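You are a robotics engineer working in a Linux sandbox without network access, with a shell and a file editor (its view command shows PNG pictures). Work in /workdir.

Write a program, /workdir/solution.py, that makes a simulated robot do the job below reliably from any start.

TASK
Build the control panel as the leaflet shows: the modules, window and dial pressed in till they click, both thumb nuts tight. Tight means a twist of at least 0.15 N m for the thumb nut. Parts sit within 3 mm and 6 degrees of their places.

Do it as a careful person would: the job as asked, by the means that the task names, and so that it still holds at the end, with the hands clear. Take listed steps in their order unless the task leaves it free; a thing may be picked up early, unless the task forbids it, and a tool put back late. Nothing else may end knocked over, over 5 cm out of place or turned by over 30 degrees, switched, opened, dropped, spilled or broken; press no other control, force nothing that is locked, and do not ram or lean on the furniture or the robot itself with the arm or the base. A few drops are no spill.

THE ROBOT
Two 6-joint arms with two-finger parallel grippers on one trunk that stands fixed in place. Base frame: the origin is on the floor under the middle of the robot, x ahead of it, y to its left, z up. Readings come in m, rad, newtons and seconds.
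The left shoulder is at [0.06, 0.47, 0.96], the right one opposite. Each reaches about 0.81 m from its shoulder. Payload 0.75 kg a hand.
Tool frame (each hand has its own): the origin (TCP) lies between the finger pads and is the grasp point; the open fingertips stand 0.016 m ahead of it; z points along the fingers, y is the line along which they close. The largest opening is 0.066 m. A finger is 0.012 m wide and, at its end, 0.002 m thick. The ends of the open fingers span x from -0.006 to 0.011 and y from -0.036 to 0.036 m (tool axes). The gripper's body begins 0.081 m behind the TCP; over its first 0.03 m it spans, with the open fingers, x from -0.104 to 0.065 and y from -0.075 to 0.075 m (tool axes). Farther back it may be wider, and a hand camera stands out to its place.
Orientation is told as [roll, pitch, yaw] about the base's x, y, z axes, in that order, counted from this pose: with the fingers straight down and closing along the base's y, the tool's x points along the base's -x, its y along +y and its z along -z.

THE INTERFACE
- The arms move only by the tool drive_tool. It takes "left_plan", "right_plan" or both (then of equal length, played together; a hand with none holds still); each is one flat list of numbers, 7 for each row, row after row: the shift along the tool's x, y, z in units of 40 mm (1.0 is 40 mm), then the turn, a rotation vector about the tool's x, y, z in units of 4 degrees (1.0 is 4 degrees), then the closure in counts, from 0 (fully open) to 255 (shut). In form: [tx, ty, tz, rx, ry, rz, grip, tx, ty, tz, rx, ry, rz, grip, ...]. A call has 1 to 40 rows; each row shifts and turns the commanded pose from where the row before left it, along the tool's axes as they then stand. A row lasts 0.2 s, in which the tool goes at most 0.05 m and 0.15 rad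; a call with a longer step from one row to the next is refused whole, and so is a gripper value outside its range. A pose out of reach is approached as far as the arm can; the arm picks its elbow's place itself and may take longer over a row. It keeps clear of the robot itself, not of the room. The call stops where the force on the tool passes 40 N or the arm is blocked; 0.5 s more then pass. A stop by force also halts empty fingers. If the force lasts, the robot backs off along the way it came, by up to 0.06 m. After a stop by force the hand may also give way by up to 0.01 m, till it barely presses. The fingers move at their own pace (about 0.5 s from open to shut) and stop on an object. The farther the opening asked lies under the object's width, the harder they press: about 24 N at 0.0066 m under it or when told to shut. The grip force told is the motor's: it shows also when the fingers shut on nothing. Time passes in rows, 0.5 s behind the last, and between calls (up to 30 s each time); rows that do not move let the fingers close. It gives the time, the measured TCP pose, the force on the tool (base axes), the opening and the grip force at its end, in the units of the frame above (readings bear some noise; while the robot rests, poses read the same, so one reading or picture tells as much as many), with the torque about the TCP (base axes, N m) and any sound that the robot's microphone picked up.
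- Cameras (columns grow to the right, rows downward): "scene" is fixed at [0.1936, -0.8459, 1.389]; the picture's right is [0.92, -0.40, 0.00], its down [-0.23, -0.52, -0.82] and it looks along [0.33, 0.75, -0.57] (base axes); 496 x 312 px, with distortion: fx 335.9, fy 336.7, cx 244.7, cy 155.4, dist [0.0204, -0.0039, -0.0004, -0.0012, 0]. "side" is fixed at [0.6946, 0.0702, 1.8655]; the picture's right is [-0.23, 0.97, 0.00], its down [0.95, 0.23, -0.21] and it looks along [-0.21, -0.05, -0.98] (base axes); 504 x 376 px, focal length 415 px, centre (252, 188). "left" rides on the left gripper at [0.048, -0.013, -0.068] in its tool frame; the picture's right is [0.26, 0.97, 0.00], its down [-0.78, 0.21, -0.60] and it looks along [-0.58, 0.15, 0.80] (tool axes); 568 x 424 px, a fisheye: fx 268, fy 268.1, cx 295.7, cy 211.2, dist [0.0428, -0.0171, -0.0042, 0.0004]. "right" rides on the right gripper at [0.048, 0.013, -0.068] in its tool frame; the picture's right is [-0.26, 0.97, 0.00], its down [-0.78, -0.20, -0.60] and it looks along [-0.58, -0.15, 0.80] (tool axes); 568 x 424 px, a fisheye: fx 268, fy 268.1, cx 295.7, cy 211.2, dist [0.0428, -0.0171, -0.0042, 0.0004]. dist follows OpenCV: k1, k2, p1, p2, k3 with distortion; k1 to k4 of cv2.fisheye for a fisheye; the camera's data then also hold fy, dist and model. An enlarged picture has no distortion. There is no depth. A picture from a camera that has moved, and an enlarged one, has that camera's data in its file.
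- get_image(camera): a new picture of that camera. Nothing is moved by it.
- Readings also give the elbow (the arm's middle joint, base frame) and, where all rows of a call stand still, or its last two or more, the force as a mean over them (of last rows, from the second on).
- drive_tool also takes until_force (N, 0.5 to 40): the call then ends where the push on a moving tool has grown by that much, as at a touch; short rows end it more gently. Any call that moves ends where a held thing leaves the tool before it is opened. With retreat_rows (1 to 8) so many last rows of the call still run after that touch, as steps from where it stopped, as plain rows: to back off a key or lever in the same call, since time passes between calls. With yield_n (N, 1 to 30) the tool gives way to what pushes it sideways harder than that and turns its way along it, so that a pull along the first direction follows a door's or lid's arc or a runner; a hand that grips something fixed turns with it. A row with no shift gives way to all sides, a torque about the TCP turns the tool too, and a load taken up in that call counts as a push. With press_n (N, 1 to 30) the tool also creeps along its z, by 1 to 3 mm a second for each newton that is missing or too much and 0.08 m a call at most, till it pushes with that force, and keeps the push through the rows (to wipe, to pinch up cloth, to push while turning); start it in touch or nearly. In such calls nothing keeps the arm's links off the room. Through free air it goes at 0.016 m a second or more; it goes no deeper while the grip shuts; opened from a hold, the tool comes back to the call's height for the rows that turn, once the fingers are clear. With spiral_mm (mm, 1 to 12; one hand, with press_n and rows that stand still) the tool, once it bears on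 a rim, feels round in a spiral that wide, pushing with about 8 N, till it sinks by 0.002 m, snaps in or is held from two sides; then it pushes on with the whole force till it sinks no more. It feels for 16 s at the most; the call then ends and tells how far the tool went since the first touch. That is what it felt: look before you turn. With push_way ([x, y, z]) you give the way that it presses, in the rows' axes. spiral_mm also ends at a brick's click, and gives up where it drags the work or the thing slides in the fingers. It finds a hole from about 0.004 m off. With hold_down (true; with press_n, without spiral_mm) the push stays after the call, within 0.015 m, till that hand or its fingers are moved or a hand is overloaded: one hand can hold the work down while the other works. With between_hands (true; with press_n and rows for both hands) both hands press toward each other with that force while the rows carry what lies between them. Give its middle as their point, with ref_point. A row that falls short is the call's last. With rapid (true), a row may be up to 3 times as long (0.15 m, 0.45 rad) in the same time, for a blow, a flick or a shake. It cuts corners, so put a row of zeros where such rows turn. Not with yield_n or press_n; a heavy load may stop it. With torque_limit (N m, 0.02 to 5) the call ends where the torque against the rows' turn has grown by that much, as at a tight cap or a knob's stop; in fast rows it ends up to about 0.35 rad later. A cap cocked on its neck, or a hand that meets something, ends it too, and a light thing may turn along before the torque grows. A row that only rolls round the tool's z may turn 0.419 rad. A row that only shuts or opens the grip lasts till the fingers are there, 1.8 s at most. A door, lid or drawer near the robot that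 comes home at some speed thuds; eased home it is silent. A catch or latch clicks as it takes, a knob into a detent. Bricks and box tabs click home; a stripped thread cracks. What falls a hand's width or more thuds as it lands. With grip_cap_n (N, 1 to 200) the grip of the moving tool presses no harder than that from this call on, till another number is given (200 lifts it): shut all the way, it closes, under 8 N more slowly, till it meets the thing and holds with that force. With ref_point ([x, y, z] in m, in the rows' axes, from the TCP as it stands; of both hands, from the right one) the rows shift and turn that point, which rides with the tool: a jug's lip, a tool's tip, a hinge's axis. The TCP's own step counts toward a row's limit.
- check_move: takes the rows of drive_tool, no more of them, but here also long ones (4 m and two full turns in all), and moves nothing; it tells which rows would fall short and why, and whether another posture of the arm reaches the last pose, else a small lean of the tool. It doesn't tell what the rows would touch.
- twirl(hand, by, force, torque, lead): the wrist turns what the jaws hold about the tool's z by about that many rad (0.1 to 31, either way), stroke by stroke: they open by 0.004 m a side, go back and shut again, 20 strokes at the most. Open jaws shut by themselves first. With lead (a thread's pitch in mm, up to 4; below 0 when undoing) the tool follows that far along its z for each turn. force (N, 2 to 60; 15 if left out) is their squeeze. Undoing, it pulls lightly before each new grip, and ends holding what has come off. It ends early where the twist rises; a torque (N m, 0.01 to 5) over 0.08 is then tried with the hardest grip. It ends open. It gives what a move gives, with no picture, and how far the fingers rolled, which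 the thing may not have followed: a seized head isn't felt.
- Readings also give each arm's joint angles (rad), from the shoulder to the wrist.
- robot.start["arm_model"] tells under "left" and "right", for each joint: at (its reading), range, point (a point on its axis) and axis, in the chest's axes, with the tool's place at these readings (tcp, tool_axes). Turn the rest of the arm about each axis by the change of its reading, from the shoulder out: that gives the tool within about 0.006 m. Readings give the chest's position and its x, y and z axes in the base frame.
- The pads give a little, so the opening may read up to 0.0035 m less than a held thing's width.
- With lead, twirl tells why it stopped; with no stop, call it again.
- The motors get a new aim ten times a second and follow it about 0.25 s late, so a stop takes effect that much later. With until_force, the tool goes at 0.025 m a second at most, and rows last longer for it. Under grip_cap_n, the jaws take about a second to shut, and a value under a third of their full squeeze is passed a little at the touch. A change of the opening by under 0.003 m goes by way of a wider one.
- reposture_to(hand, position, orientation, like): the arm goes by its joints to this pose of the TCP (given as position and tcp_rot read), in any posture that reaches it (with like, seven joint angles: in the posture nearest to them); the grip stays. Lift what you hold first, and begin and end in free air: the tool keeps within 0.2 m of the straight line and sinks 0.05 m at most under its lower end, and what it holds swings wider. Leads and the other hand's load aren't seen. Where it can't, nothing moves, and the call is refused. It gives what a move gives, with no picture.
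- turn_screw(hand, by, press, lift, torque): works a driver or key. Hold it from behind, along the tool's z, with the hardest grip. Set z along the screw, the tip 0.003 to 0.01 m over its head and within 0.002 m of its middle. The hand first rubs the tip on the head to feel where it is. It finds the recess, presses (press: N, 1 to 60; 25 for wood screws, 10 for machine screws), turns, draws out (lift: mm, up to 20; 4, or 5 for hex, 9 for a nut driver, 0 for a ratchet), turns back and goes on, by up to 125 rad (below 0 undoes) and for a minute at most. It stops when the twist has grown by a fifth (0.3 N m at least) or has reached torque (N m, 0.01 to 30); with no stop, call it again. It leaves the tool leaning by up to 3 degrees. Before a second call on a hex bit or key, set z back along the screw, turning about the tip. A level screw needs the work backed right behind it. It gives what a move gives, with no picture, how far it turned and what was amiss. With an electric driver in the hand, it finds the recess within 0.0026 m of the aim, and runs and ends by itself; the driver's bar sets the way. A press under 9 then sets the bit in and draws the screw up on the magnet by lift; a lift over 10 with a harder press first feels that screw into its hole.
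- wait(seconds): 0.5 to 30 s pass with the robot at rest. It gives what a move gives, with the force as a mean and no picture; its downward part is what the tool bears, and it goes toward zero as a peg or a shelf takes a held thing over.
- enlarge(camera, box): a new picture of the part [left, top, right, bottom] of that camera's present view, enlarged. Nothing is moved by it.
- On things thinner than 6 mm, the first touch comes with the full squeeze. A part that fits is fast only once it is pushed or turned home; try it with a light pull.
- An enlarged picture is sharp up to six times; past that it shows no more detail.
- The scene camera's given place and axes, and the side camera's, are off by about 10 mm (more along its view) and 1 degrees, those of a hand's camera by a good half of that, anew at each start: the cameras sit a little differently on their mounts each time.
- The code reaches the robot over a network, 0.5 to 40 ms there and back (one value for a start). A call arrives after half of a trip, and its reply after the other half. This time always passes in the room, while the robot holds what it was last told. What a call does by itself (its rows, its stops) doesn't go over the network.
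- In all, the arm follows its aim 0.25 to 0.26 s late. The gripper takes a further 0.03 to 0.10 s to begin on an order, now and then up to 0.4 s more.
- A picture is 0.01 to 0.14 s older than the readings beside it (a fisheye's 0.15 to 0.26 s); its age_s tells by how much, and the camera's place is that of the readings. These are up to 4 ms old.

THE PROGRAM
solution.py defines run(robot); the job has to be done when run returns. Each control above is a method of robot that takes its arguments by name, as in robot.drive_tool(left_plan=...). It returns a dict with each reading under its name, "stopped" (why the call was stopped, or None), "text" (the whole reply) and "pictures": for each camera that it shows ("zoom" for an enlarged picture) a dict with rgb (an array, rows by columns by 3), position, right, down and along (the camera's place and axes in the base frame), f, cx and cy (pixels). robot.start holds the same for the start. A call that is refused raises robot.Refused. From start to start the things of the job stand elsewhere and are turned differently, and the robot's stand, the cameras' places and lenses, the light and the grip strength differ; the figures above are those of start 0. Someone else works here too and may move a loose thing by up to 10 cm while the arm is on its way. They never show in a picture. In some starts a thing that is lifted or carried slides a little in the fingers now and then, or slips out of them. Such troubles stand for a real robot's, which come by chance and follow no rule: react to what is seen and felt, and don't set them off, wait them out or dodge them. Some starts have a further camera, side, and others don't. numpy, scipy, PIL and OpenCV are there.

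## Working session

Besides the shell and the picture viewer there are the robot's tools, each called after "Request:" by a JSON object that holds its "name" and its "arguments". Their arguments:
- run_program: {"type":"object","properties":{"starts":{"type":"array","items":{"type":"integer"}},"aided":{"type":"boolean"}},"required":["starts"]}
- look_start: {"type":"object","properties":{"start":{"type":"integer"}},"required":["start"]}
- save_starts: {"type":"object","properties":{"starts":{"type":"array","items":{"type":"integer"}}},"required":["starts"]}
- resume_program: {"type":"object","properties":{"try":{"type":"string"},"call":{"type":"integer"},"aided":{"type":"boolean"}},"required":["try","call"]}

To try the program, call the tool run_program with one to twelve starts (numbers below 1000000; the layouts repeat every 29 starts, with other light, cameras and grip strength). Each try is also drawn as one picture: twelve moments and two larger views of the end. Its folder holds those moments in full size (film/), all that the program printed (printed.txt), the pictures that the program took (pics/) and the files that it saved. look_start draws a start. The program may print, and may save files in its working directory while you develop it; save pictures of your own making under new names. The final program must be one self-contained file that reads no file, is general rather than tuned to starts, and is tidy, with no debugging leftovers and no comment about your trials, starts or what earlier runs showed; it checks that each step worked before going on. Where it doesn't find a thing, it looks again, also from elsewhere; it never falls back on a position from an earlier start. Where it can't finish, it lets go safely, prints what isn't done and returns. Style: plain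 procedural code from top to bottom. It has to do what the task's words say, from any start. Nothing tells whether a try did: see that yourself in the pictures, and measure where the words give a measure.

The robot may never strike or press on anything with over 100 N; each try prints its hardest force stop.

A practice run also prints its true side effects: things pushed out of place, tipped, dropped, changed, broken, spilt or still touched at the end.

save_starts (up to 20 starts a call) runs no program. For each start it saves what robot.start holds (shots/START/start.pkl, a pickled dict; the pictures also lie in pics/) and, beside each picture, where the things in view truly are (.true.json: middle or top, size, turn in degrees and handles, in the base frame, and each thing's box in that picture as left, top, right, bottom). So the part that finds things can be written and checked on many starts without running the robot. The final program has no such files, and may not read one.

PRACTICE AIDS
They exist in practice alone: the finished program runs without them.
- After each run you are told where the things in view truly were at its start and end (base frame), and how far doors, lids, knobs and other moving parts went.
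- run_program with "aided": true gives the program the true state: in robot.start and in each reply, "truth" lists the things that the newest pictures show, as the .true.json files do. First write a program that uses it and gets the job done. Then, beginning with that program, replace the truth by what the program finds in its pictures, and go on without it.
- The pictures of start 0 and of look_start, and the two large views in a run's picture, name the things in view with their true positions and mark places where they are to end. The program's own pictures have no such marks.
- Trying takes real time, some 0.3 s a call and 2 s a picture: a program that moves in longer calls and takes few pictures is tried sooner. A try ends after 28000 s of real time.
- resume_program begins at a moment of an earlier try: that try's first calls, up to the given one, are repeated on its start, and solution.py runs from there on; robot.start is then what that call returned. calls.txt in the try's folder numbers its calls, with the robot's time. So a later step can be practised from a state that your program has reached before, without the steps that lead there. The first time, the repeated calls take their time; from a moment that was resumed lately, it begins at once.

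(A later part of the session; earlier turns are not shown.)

View /workdir/tmp/a.png

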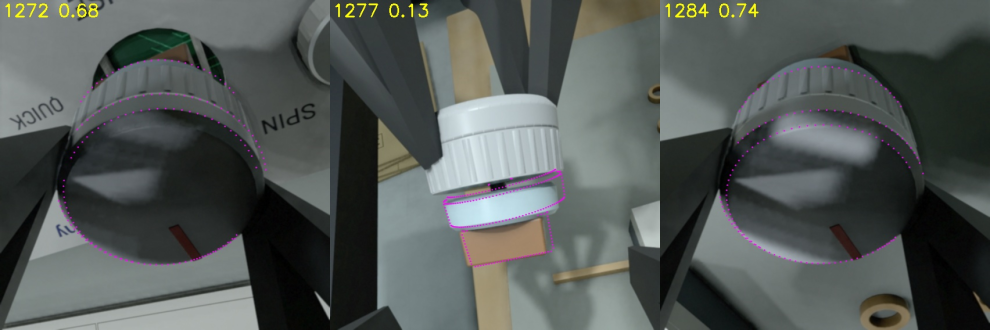

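```bash
cd /workdir && ls && wc -l src/*.py
```

```text
build.sh
dev
ins.py
mkres.py
n.sh
pics
res.py
runs
s.py
sh.py
shots
solution.py
solution_035.py
solution_038.py
solution_tidy_038.py
src
src_035
src_036
src_038
src_ctx10
src_ctx11
start0
t.py
tmp
v.py
    66 src/00_head.py
   134 src/10_shapes.py
   133 src/20_parts.py
   166 src/30_vision.py
   211 src/35_finding.py
   183 src/40_arms.py
   213 src/45_planning.py
   191 src/50_looking.py
   335 src/60_knowing.py
   415 src/70_handling.py
    89 src/75_nuts.py
   136 src/77_dial.py
   282 src/80_job.py
  2554 total
```

```bash
cd /workdir && cat src/77_dial.py && cat src/80_job.py
```

```text
# ---------------------------------------------------------------- taking the dial off again

def closeness(tool, other):
    """The cost of the nearness of two hands' bodies."""
    distance = np.linalg.norm(carry(tool, PALM)[:, None] - carry(other, PALM), axis=2).min()
    return (max(0.085 - distance, 0) / 0.008) ** 2


def best_meeting(bench, hold, helper):
    """Where the helper can best grip the held switch's body from under the ring: the switch's pose, and that grip."""
    grips = grips_of({"pinches": box_pinches(28, 28, 4.5)})[0]
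    grips = grips[np.abs(grips[:, 2, 2] - np.sin(15 * DEG)) < 0.01]
    angles = np.mgrid[0:360:15, -40:21:10, -70:71:10].reshape(3, -1).T
    place = (hold["arm"]["shoulder"] + helper["shoulder"]) / 2 * [1, 1, 0] + [0.3, 0, bench["station"][2, 3] + 0.2]
    poses = np.array([frame(rotation, place) for rotation in Rotation.from_euler("zyx", angles, degrees=True).as_matrix()])
    costs = strain(hold["arm"], poses @ hold["grip"])[:, None] + strain(helper, poses[:, None] @ grips)
    costs += [closeness(hold["grip"], grip) for grip in grips]
    i, j = np.unravel_index(costs.argmin(), costs.shape)
    note(" meeting", costs[i, j], angles[i], closeness(hold["grip"], grips[j]))
    return poses[i], grips[j]


def drawn_back(tool, distance):
    return tool @ frame(None, -distance * Z)


def sight_held(hold, others=()):
    """Brings an open hand near to what the other hand holds, and looks at it. Tells whether it is there."""
    arm, thing = hold["arm"], hold["thing"]
    tool = thing["pose"] @ hold["grip"]
    set_gap(arm, FULL_GAP)
    move(arm, shifted(drawn_back(tool, 0.1), 0.02 * Z), drawn_back(tool, 0.045), rest=2)
    view = look(arm, middle_of(thing), 0.05)
    guesses = [thing["pose"] @ frame(turn((a * X + b * Y) * DEG)) for a in (0, -8, 8) for b in (0, -8, 8)]
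    score, thing["pose"] = recognise(view, thing, guesses, 12, others)
    note(" held", score, difference(thing["pose"], guesses[0]) / U)
    show(view, thing["model"], thing["pose"], others, score)
    return score > 0.5


def take_over(hold):
    """Grips what the other hand holds."""
    arm, thing = hold["arm"], hold["thing"]
    tool = aim = thing["pose"] @ hold["grip"]
    set_gap(arm, opening(hold["width"], 8))
    for _ in range(4):
        move(arm, drawn_back(aim, 0.025), aim, pace=0.25, rest=1)
        miss = difference(tool, tool_pose(arm))
        note("  take", miss / U)
        if np.linalg.norm(miss[:3]) < 1.8 * MM:
            break
        aim = nudged(aim, 0.7 * miss)
    set_gap(arm, 0)
    drive(arm, [], 3)
    note(" gap", arm["gap"] / MM, hold["width"] / MM)
    if abs(arm["gap"] + PADS_GIVE - hold["width"]) > 3 * MM:
        back_off(arm)
        raise RuntimeError(f"the fingers missed the {thing['name']}")


def back_off(arm):
    """Opens a hand that has met the other one, and takes it away."""
    relax(arm)
    set_gap(arm, FULL_GAP)
    drive(arm, [], 3)
    move(arm, drawn_back(tool_pose(arm), 0.08), pace=0.4)
    park(arm)


def pull_apart(bench, dial_hold, hold):
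    """Pulls the dial off the switch in the other hand, and puts it down while that hand waits aside."""
    arm, helper, switch = dial_hold["arm"], hold["arm"], hold["thing"]
    tool = tool_pose(helper)
    for distance in (0.02, 0.04):
        move(arm, shifted(tool_pose(arm), distance * switch["pose"][:3, 2]), pace=0.1, rest=1)
        note(" pulled", difference(tool_pose(helper), tool) / U, bench["sounds"])
    bench["hold"] = dial_hold
    aside = helper["shoulder"] + [0.45, 0, tool[2, 3] - helper["shoulder"][2] + 0.03]
    move(helper, posed(helper, aside, turn(np.sign(helper["shoulder"][1]) * Z) @ lean_and_twist(helper, tool)[0],
                       lean_and_twist(helper, tool)[1]))
    helper["waiting"] = True
    try:
        put_down(bench, best_stopover(bench, dial_hold)[1])
    finally:
        let_go(bench)
        bench["hold"], helper["waiting"] = hold, False
    park(arm)
    move(helper, tool, rest=2)
    switch["pose"] = tool_pose(helper) @ inverse(hold["grip"])


def hand_back(bench, arm, seat):
    """Takes the switch from the other hand by its shaft, and lowers it through the fascia into its seat."""
    helper, switch = bench["hold"]["arm"], bench["hold"]["thing"]
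    grips, widths, _ = grips_of(switch)
    costs, which = seating_costs(arm, switch, goals_of(bench, switch, seat), grips, widths, danger_zones(height_map(bench)))
    costs += strain(arm, switch["pose"] @ grips) + [closeness(bench["hold"]["grip"], grip) for grip in grips]
    hold = dict(bench["hold"], arm=arm, grip=grips[costs.argmin()], width=widths[0])
    note(" hand back", costs.min())
    if not sight_held(hold):
        raise RuntimeError("the selector switch can't be made out between the fingers")
    take_over(hold)
    bench["hold"] = hold
    back_off(helper)
    put_in_seat(bench, seat, which[costs.argmin()])


def take_off_dial(bench, dial):
    """Takes the dial from the panel to the mat. If the selector switch comes out with it, parts them and puts that back."""
    selector, ring = things_named(bench, "selector switch") + things_named(bench, "light ring")
    switch = dict(new_thing("switch with its ring", selector["pose"]), origin=selector["pose"])
    dial_hold = plan_grip(bench, dial, dial["pose"][None])
    arm, helper = sorted(bench["arms"], key=lambda arm: arm is not dial_hold["arm"])
    pick_up(bench, dial_hold)
    lift(arm, 0.06)
    if "snap" in bench["sounds"]:
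        grip = frame(turn(Z * (yaw_of(dial["pose"]) - yaw_of(switch["pose"]))), 24 * MM * Z) @ dial_hold["grip"]
        hold = dict(dial_hold, thing=switch, grip=grip, stops=plan_route(bench, switch, dial["pose"][None])[1])
        pose, grip = best_meeting(bench, hold, helper)
        travel(bench, arm, pose @ hold["grip"])
        switch["pose"] = tool_pose(arm) @ inverse(hold["grip"])
        helping = dict(hold, arm=helper, grip=grip, width=28 * MM)
        if sight_held(helping, [(DIAL, dial["pose"])]):
            bench["hold"], dial["pose"] = hold, None
            try:
                take_over(helping)
                pull_apart(bench, dial_hold, helping)
                selector["pose"] = ring["pose"] = None
                hand_back(bench, arm, selector["seat"])
                return
            except RuntimeError as trouble:
                raise LookupError(f"the selector switch can't be put back: {trouble}") from trouble
        back_off(helper)
    put_down(bench, best_stopover(bench, dial_hold)[1])


# ---------------------------------------------------------------- sliding the panel into reach

def dragged(pose, stud, shifts):
    """The panel's poses on the way, as one stud is drawn along by each of the shifts and the far end trails it."""
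    lever, ways = pose[:3, :3] @ stud, np.linspace(0, shifts, 20, axis=1)
    off = np.arctan2(np.cross(lever, shifts)[:, 2], shifts @ lever)[:, None]
    yaws = off - 2 * np.arctan(np.tan(off / 2) * np.exp(-np.linalg.norm(ways, axis=2) / 0.31))
    turns = Rotation.from_rotvec(yaws.reshape(-1, 1) * Z).as_matrix().reshape(*yaws.shape, 3, 3)
    poses = np.tile(pose, (*yaws.shape, 1, 1))
    poses[..., :3, :3] = turns @ pose[:3, :3]
    poses[..., :3, 3] += lever + ways - turns @ lever
    return poses


def loose_parts(bench):
    """The small parts that have been found and aren't fitted yet."""
    return [thing for thing in bench["things"] if thing["seat"] is None and thing["pose"] is not None and not is_large(thing)]


def nut_on(bench, stud):
    spot = carry(bench["things"][0]["pose"], stud + 42 * MM * Z)
    return next((nut for nut in things_named(bench, "thumb nut") if is_near(nut, spot, 0.012)), None)


def best_slide(bench, stud, places, leeway):
    """The slide by this stud that brings the places best into reach: its gain, its poses, and the parts in its way."""
    pose, station = bench["things"][0]["pose"], bench["station"]
    x, y = np.mgrid[-0.252:0.253:0.009, -0.15:0.031:0.005].reshape(2, -1)
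    shifts = np.vstack([np.zeros(3), np.c_[x, y, 0 * x] @ station[:3, :3].T])
    paths = dragged(pose, stud, shifts)
    parts = loose_parts(bench)
    middles = (np.reshape([middle_of(part) for part in parts], (-1, 3)) - paths[..., None, :3, 3]) @ paths[..., :3, :3]
    gaps = np.linalg.norm(np.maximum(np.abs(middles[..., :2]) - HOUSING["size"][:2] / 2, 0), axis=-1).min(1)
    in_way = gaps < np.minimum(gaps[0] - MM, [part["model"]["radius"] + 0.01 for part in parts])
    spots = np.vstack([stud, np.array(places) * MM]) @ paths[:, -1, :3, :3].transpose(0, 2, 1) + paths[:, -1, None, :3, 3]
    spans = np.array([np.linalg.norm((spots - arm["shoulder"])[..., :2], axis=2) for arm in bench["arms"]])
    handle = np.maximum(spans[:, :1, 0], spans[:, :, 0]).min(0)
    costs = ((np.maximum(spans.min(0)[:, 1:] - UPRIGHT_SPAN, 0) / leeway) ** 2).mean(1)
    costs += (paths[:, -1, :3, 0] @ station[:3, 1] / 0.3) ** 4 + np.linalg.norm(shifts, axis=1) / 0.2 + 0.4 * in_way.sum(1)
    costs[1:] += (np.maximum(handle[1:] - 0.66, 0) / 0.03) ** 4
    heights = height_map(bench, [thing for thing in bench["things"] if thing["seat"] is not None or not is_large(thing)])
    room = cv2.distanceTransform((np.abs(heights - station[2, 3]) < MM).astype(np.uint8), cv2.DIST_L2, 3) * CELL
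    border = rim(HOUSING["solids"][0]["section"], 4 * MM)[0]
    for i in np.argsort(costs):
        margins = room[cells(border @ paths[i, :, :3, :3].transpose(0, 2, 1) + paths[i, :, None, :3, 3])]
        if (margins >= np.minimum(margins[0] - MM, 6 * MM)).all():
            return {"gain": costs[0] - costs[i], "stud": stud, "path": paths[i],
                    "in way": [part for part, blocking in zip(parts, in_way[i]) if blocking]}


def slide_panel(bench, stud, end):
    """Grips the stud, or the nut that sits loose on it, and slides the panel along by it."""
    housing, nut = bench["things"][0], nut_on(bench, stud)
    shift = (carry(end, stud) - carry(housing["pose"], stud)) * [1, 1, 0]
    housing["pinches"] = [(stud / MM + 45 * Z, ANY_WAY, 22, 0) if nut else (stud / MM + 40 * Z, ANY_WAY, 6, 0)]
    onward = np.array([strain(arm, shifted(housing["pose"], shift) @ grips_of(housing)[0]) for arm in bench["arms"]])
    choice = best_grip(bench, housing, onward, danger_zones(height_map(bench, [housing, nut])))
    if choice["cost"] >= 80:
        raise RuntimeError("the stud is out of reach")
    arm = choice["arm"]
    note(" slide panel", arm["name"], choice["cost"], stud[0], shift / MM, difference(end, housing["pose"]) / U)
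    grasp(bench, housing, choice)
    start = tool_pose(arm)
    riders = [(part, inverse(housing["pose"]) @ part["pose"]) for part in loose_parts(bench) if is_on_panel(bench, part, 0)]
    try:
        move(arm, shifted(start, shift), pace=0.15)
        for force in (1.5, 3, 4.5, 6):
            miss = (shift - difference(tool_pose(arm), start)[:3]) * [1, 1, 0]
            if np.linalg.norm(miss) > 3 * MM:
                push(arm, [(shifted(start, shift), force * unit(miss))], 2)
    finally:
        shift = difference(tool_pose(arm), start)[:3] * [1, 1, 0]
        place_panel(bench, dragged(housing["pose"], stud, shift[None])[0, -1])
        for part, place in riders:
            part["pose"] = housing["pose"] @ place
        release(bench, arm, choice["gap"])
    find_panel(bench)
    note(" slid panel", shift / MM, difference(end, housing["pose"]) / U)


def bring_into_reach(bench, places, leeway):
    """Slides the panel till these places on it are handy, after clearing its way."""
    studs = [np.array([x, y, 0]) * MM for x, y in POST_SPOTS]
    studs = [stud for stud in studs if not nut_on(bench, stud) or nut_on(bench, stud)["seat"] is None]
    unfitted = [thing for thing in bench["things"] if thing["seat"] is None and thing["name"] != "thumb nut"]
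    if not studs or any(thing["pose"] is not None and is_on_panel(bench, thing) and is_large(thing) for thing in unfitted):
        return
    for _ in range(5):
        slide = max((best_slide(bench, stud, places, leeway) for stud in studs), key=lambda slide: slide["gain"])
        if slide["gain"] < 0.15:
            break
        bench["lane"] = slide["path"]
        for part in slide["in way"]:
            find(bench, part)
            put_aside(bench, part)
        if not slide["in way"]:
            slide_panel(bench, slide["stud"], slide["path"][-1])
    bench["lane"] = []


# ---------------------------------------------------------------- the job

def is_seated(bench, thing, seat):
    """Whether the part, which has just been looked at, is in its seat; a nut may still be up its stud."""
    if np.linalg.norm(difference(thing["pose"], bench["things"][0]["pose"] @ seat)[:3]) > 0.03:
        return False
    if is_large(thing):
        off = inverse(levelled(bench, bench["things"][0]["pose"], seat)) @ thing["pose"]
        note(" seated?", difference(off, np.eye(4)) / U)
        return abs(yaw_of(off)) < 10 * DEG and np.abs(carry(off, thing["model"]["corners"][::2])[:, 2]).max() < 6 * MM
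    view = look(nearest_arm(bench, middle_of(thing)), middle_of(thing), 0.14)
    if not sight_panel(bench, view):
        find_panel(bench)
    goal = min(goals_of(bench, thing, seat), key=lambda goal: np.linalg.norm(difference(thing["pose"], goal)[3:]))
    if thing["name"] == "thumb nut":
        goal = shifted(goal, np.clip(thing["pose"][2, 3] - goal[2, 3], 0, 6 * MM) * Z)
    sight, miss = unit(middle_of(thing) - view["pose"][:3, 3]), middle_of(thing) - carry(goal, thing["model"]["middle"])
    angles = np.abs(difference(thing["pose"], goal)[3:]) / DEG
    note(" seated?", miss / MM, angles)
    return (np.linalg.norm(miss - 0.55 * (miss @ sight) * sight) < 3 * MM
            and np.hypot(*angles[:2]) < (12 if thing["name"] == "dial" else 8) and (angles[2] < 4.5 or len(thing["alike"]) >= 24))


def press_home(bench, thing):
    """Presses the part while a click is missing, and again as long as that makes a sound."""
    for _ in range(3):
        heard = len(bench["sounds"])
        if thing["name"] in CLICKING and clicks_missing(bench):
            tap(bench, thing)
        if len(bench["sounds"]) == heard:
            break


def mend_pops(bench, spot):
    """If a fitted part has been heard to pop out, presses the ones that lie open, the nearest to the spot first."""
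    covered = panel_top(bench)["model"] is FASCIA
    fitted = [thing for thing in bench["things"] if thing["seat"] is not None and (thing["model"] is SELECTOR or not covered)]
    for thing in sorted(fitted, key=lambda thing: np.linalg.norm(middle_of(thing) - spot)) * 2:
        try:
            press_home(bench, thing)
        except RuntimeError as trouble:
            recover(bench, trouble)


def upend(thing):
    """Takes the other end for the top of a block that sits in its socket but won't click."""
    if not thing["upended"]:
        height = thing["model"]["size"][2] / MM
        thing["pinches"] = thing["pinches"] + [((x, y, height - z), *rest) for (x, y, z), *rest in thing["pinches"]]
    thing["upended"], thing["pose"] = True, tipped(thing, thing["pose"], 180)
    note("UPEND", thing["name"])


def clear_shaft(bench, dial):
    """Takes a dial that sits badly off the selector switch, and presses that home again if it has come loose."""
    bench["sounds"].remove("due")
    try:
        if is_on_panel(bench, dial, 0):
            take_off_dial(bench, dial)
        mend_pops(bench, middle_of(dial))
        if clicks_missing(bench):
            raise LookupError("the selector switch has come loose and won't click again")
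        bench["sounds"].clear()
    finally:
        bench["sounds"].insert(0, "due")


def is_done(bench, thing, seat):
    """Looks for the part, and if it is in its seat, makes it fast. Tells whether that has come about."""
    name, sounds = thing["name"], bench["sounds"]
    find(bench, thing)
    seated = is_seated(bench, thing, seat)
    if name == "dial" and ("pop" in sounds or is_on_panel(bench, thing, 0) and not seated):
        # A loose selector switch can't be pressed home through the dial.
        clear_shaft(bench, thing)
        find(bench, thing)
        return False
    if not seated and is_large(thing) and is_near(thing, carry(bench["things"][0]["pose"], seat[:3, 3]), 0.035):
        bear_down(bench, thing, seat)
        find(bench, thing)
        seated = is_seated(bench, thing, seat)
    if not seated:
        return False
    if name == "thumb nut":
        screw_down(bench, thing)
    press_home(bench, thing)
    if name == "dial" and "pop" in sounds:
        raise RuntimeError("the selector switch has come loose")
    if name not in CLICKING or "snap" in sounds:
        return True
    if name in BLOCKS:
        upend(thing)
    return False


def recover(bench, trouble):
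    """Frees the hands after a mishap. If the panel is amiss, seeks it, and puts its top back down if that has come up."""
    note("TROUBLE", str(trouble)[:150])
    with suppress(RuntimeError):
        let_go(bench)
        try:
            if "panel" in str(trouble):
                find_panel(bench)
        except RuntimeError:
            top, last = panel_top(bench), bench["things"][0]["pose"]
            find(bench, top)
            top["pose"] = max(top["pose"] @ top["alike"], key=lambda pose: pose[:3, 0] @ last[:3, 0])
            place_panel(bench, top["pose"] @ inverse(top["seat"]))
            if top["model"] is not HOUSING and not is_seated(bench, top, top["seat"]):
                bear_down(bench, top, top["seat"])


def fit_part(bench, steps):
    """Does the first of these steps of the leaflet, looking and trying again till it is done."""
    name, place = steps[0]
    later = [place for name, place in steps if name != "thumb nut"]
    seat = frame(None, np.array(place) * MM)
    spot = carry(bench["things"][0]["pose"], seat[:3, 3])
    loose = [thing for thing in things_named(bench, name) if thing["seat"] is None]
    thing = min(loose, key=lambda t: 9 if t["pose"] is None else np.linalg.norm(middle_of(t) - spot))
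    bench["sounds"][:] = ["due"] * (name in CLICKING)
    for attempt in range(20):
        try:
            note("STEP", 19 - len(steps), name, attempt, "call", calls(bench))
            if name == "thumb nut":
                bring_into_reach(bench, [place, *later], [0.008] + [1 if steps[1][0] == name else 0.05] * len(later))
            elif not has_clicked(bench) and (name == "selector switch" or attempt > 2 and name != "circuit board"):
                bring_into_reach(bench, later, [0.06 / np.clip(attempt - 2, 1, 4)] + [0.06] * len(later[1:]))
            if has_clicked(bench) or is_done(bench, thing, seat):
                break
            carry_toward_seat(bench, thing, seat)
        except (RuntimeError, ValueError) as trouble:
            recover(bench, trouble)
    else:
        raise LookupError(f"the {name} can't be fitted")
    thing["seat"] = seat
    place_panel(bench, panel_top(bench)["pose"] @ inverse(panel_top(bench)["seat"]))
    if name not in ("dial", "window"):
        mend_pops(bench, spot)
    if clicks_missing(bench):
        raise LookupError("a fitted part has come loose and won't click again")
    note("DONE", name, bench["sounds"])


def get_ready(arms):
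    """Calibrates the arms and looks over the bench, more than once if need be. Gives what is known of the bench."""
    for tries_left in (2, 1, 0):
        try:
            bench = take_stock(arms, calibrate_arms(arms))
            find_front(bench)
            return bench
        except RuntimeError as trouble:
            note("TROUBLE", trouble)
            if not tries_left:
                raise


def run(robot):
    robot = Log(robot)
    arms = [make_arm(robot, name) for name in ("right", "left")]
    mishaps = (LookupError, RuntimeError, ValueError, robot.Refused)
    bench, steps = None, STEPS
    try:
        bench = get_ready(arms)
        # The nut on the robot's left comes first, since there is more room to slide the panel to the right.
        studs = iter(sorted(POST_SPOTS, key=lambda spot: -spot[0] * bench["things"][0]["pose"][1, 0]))
        steps = [(name, (*next(studs), place[2]) if name == "thumb nut" else place) for name, place in STEPS]
        while steps:
            fit_part(bench, steps)
            steps.pop(0)
        print("The control panel is built.")
    except mishaps as trouble:
        note("GIVE UP", __import__("traceback").format_exc())
        print(f"Stopped: {trouble}. Not done: {', '.join(name for name, _ in steps)}.")
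        if bench:
            with suppress(*mishaps):
                let_go(bench)
    for arm in arms:
        with suppress(*mishaps):
            park(arm)
```

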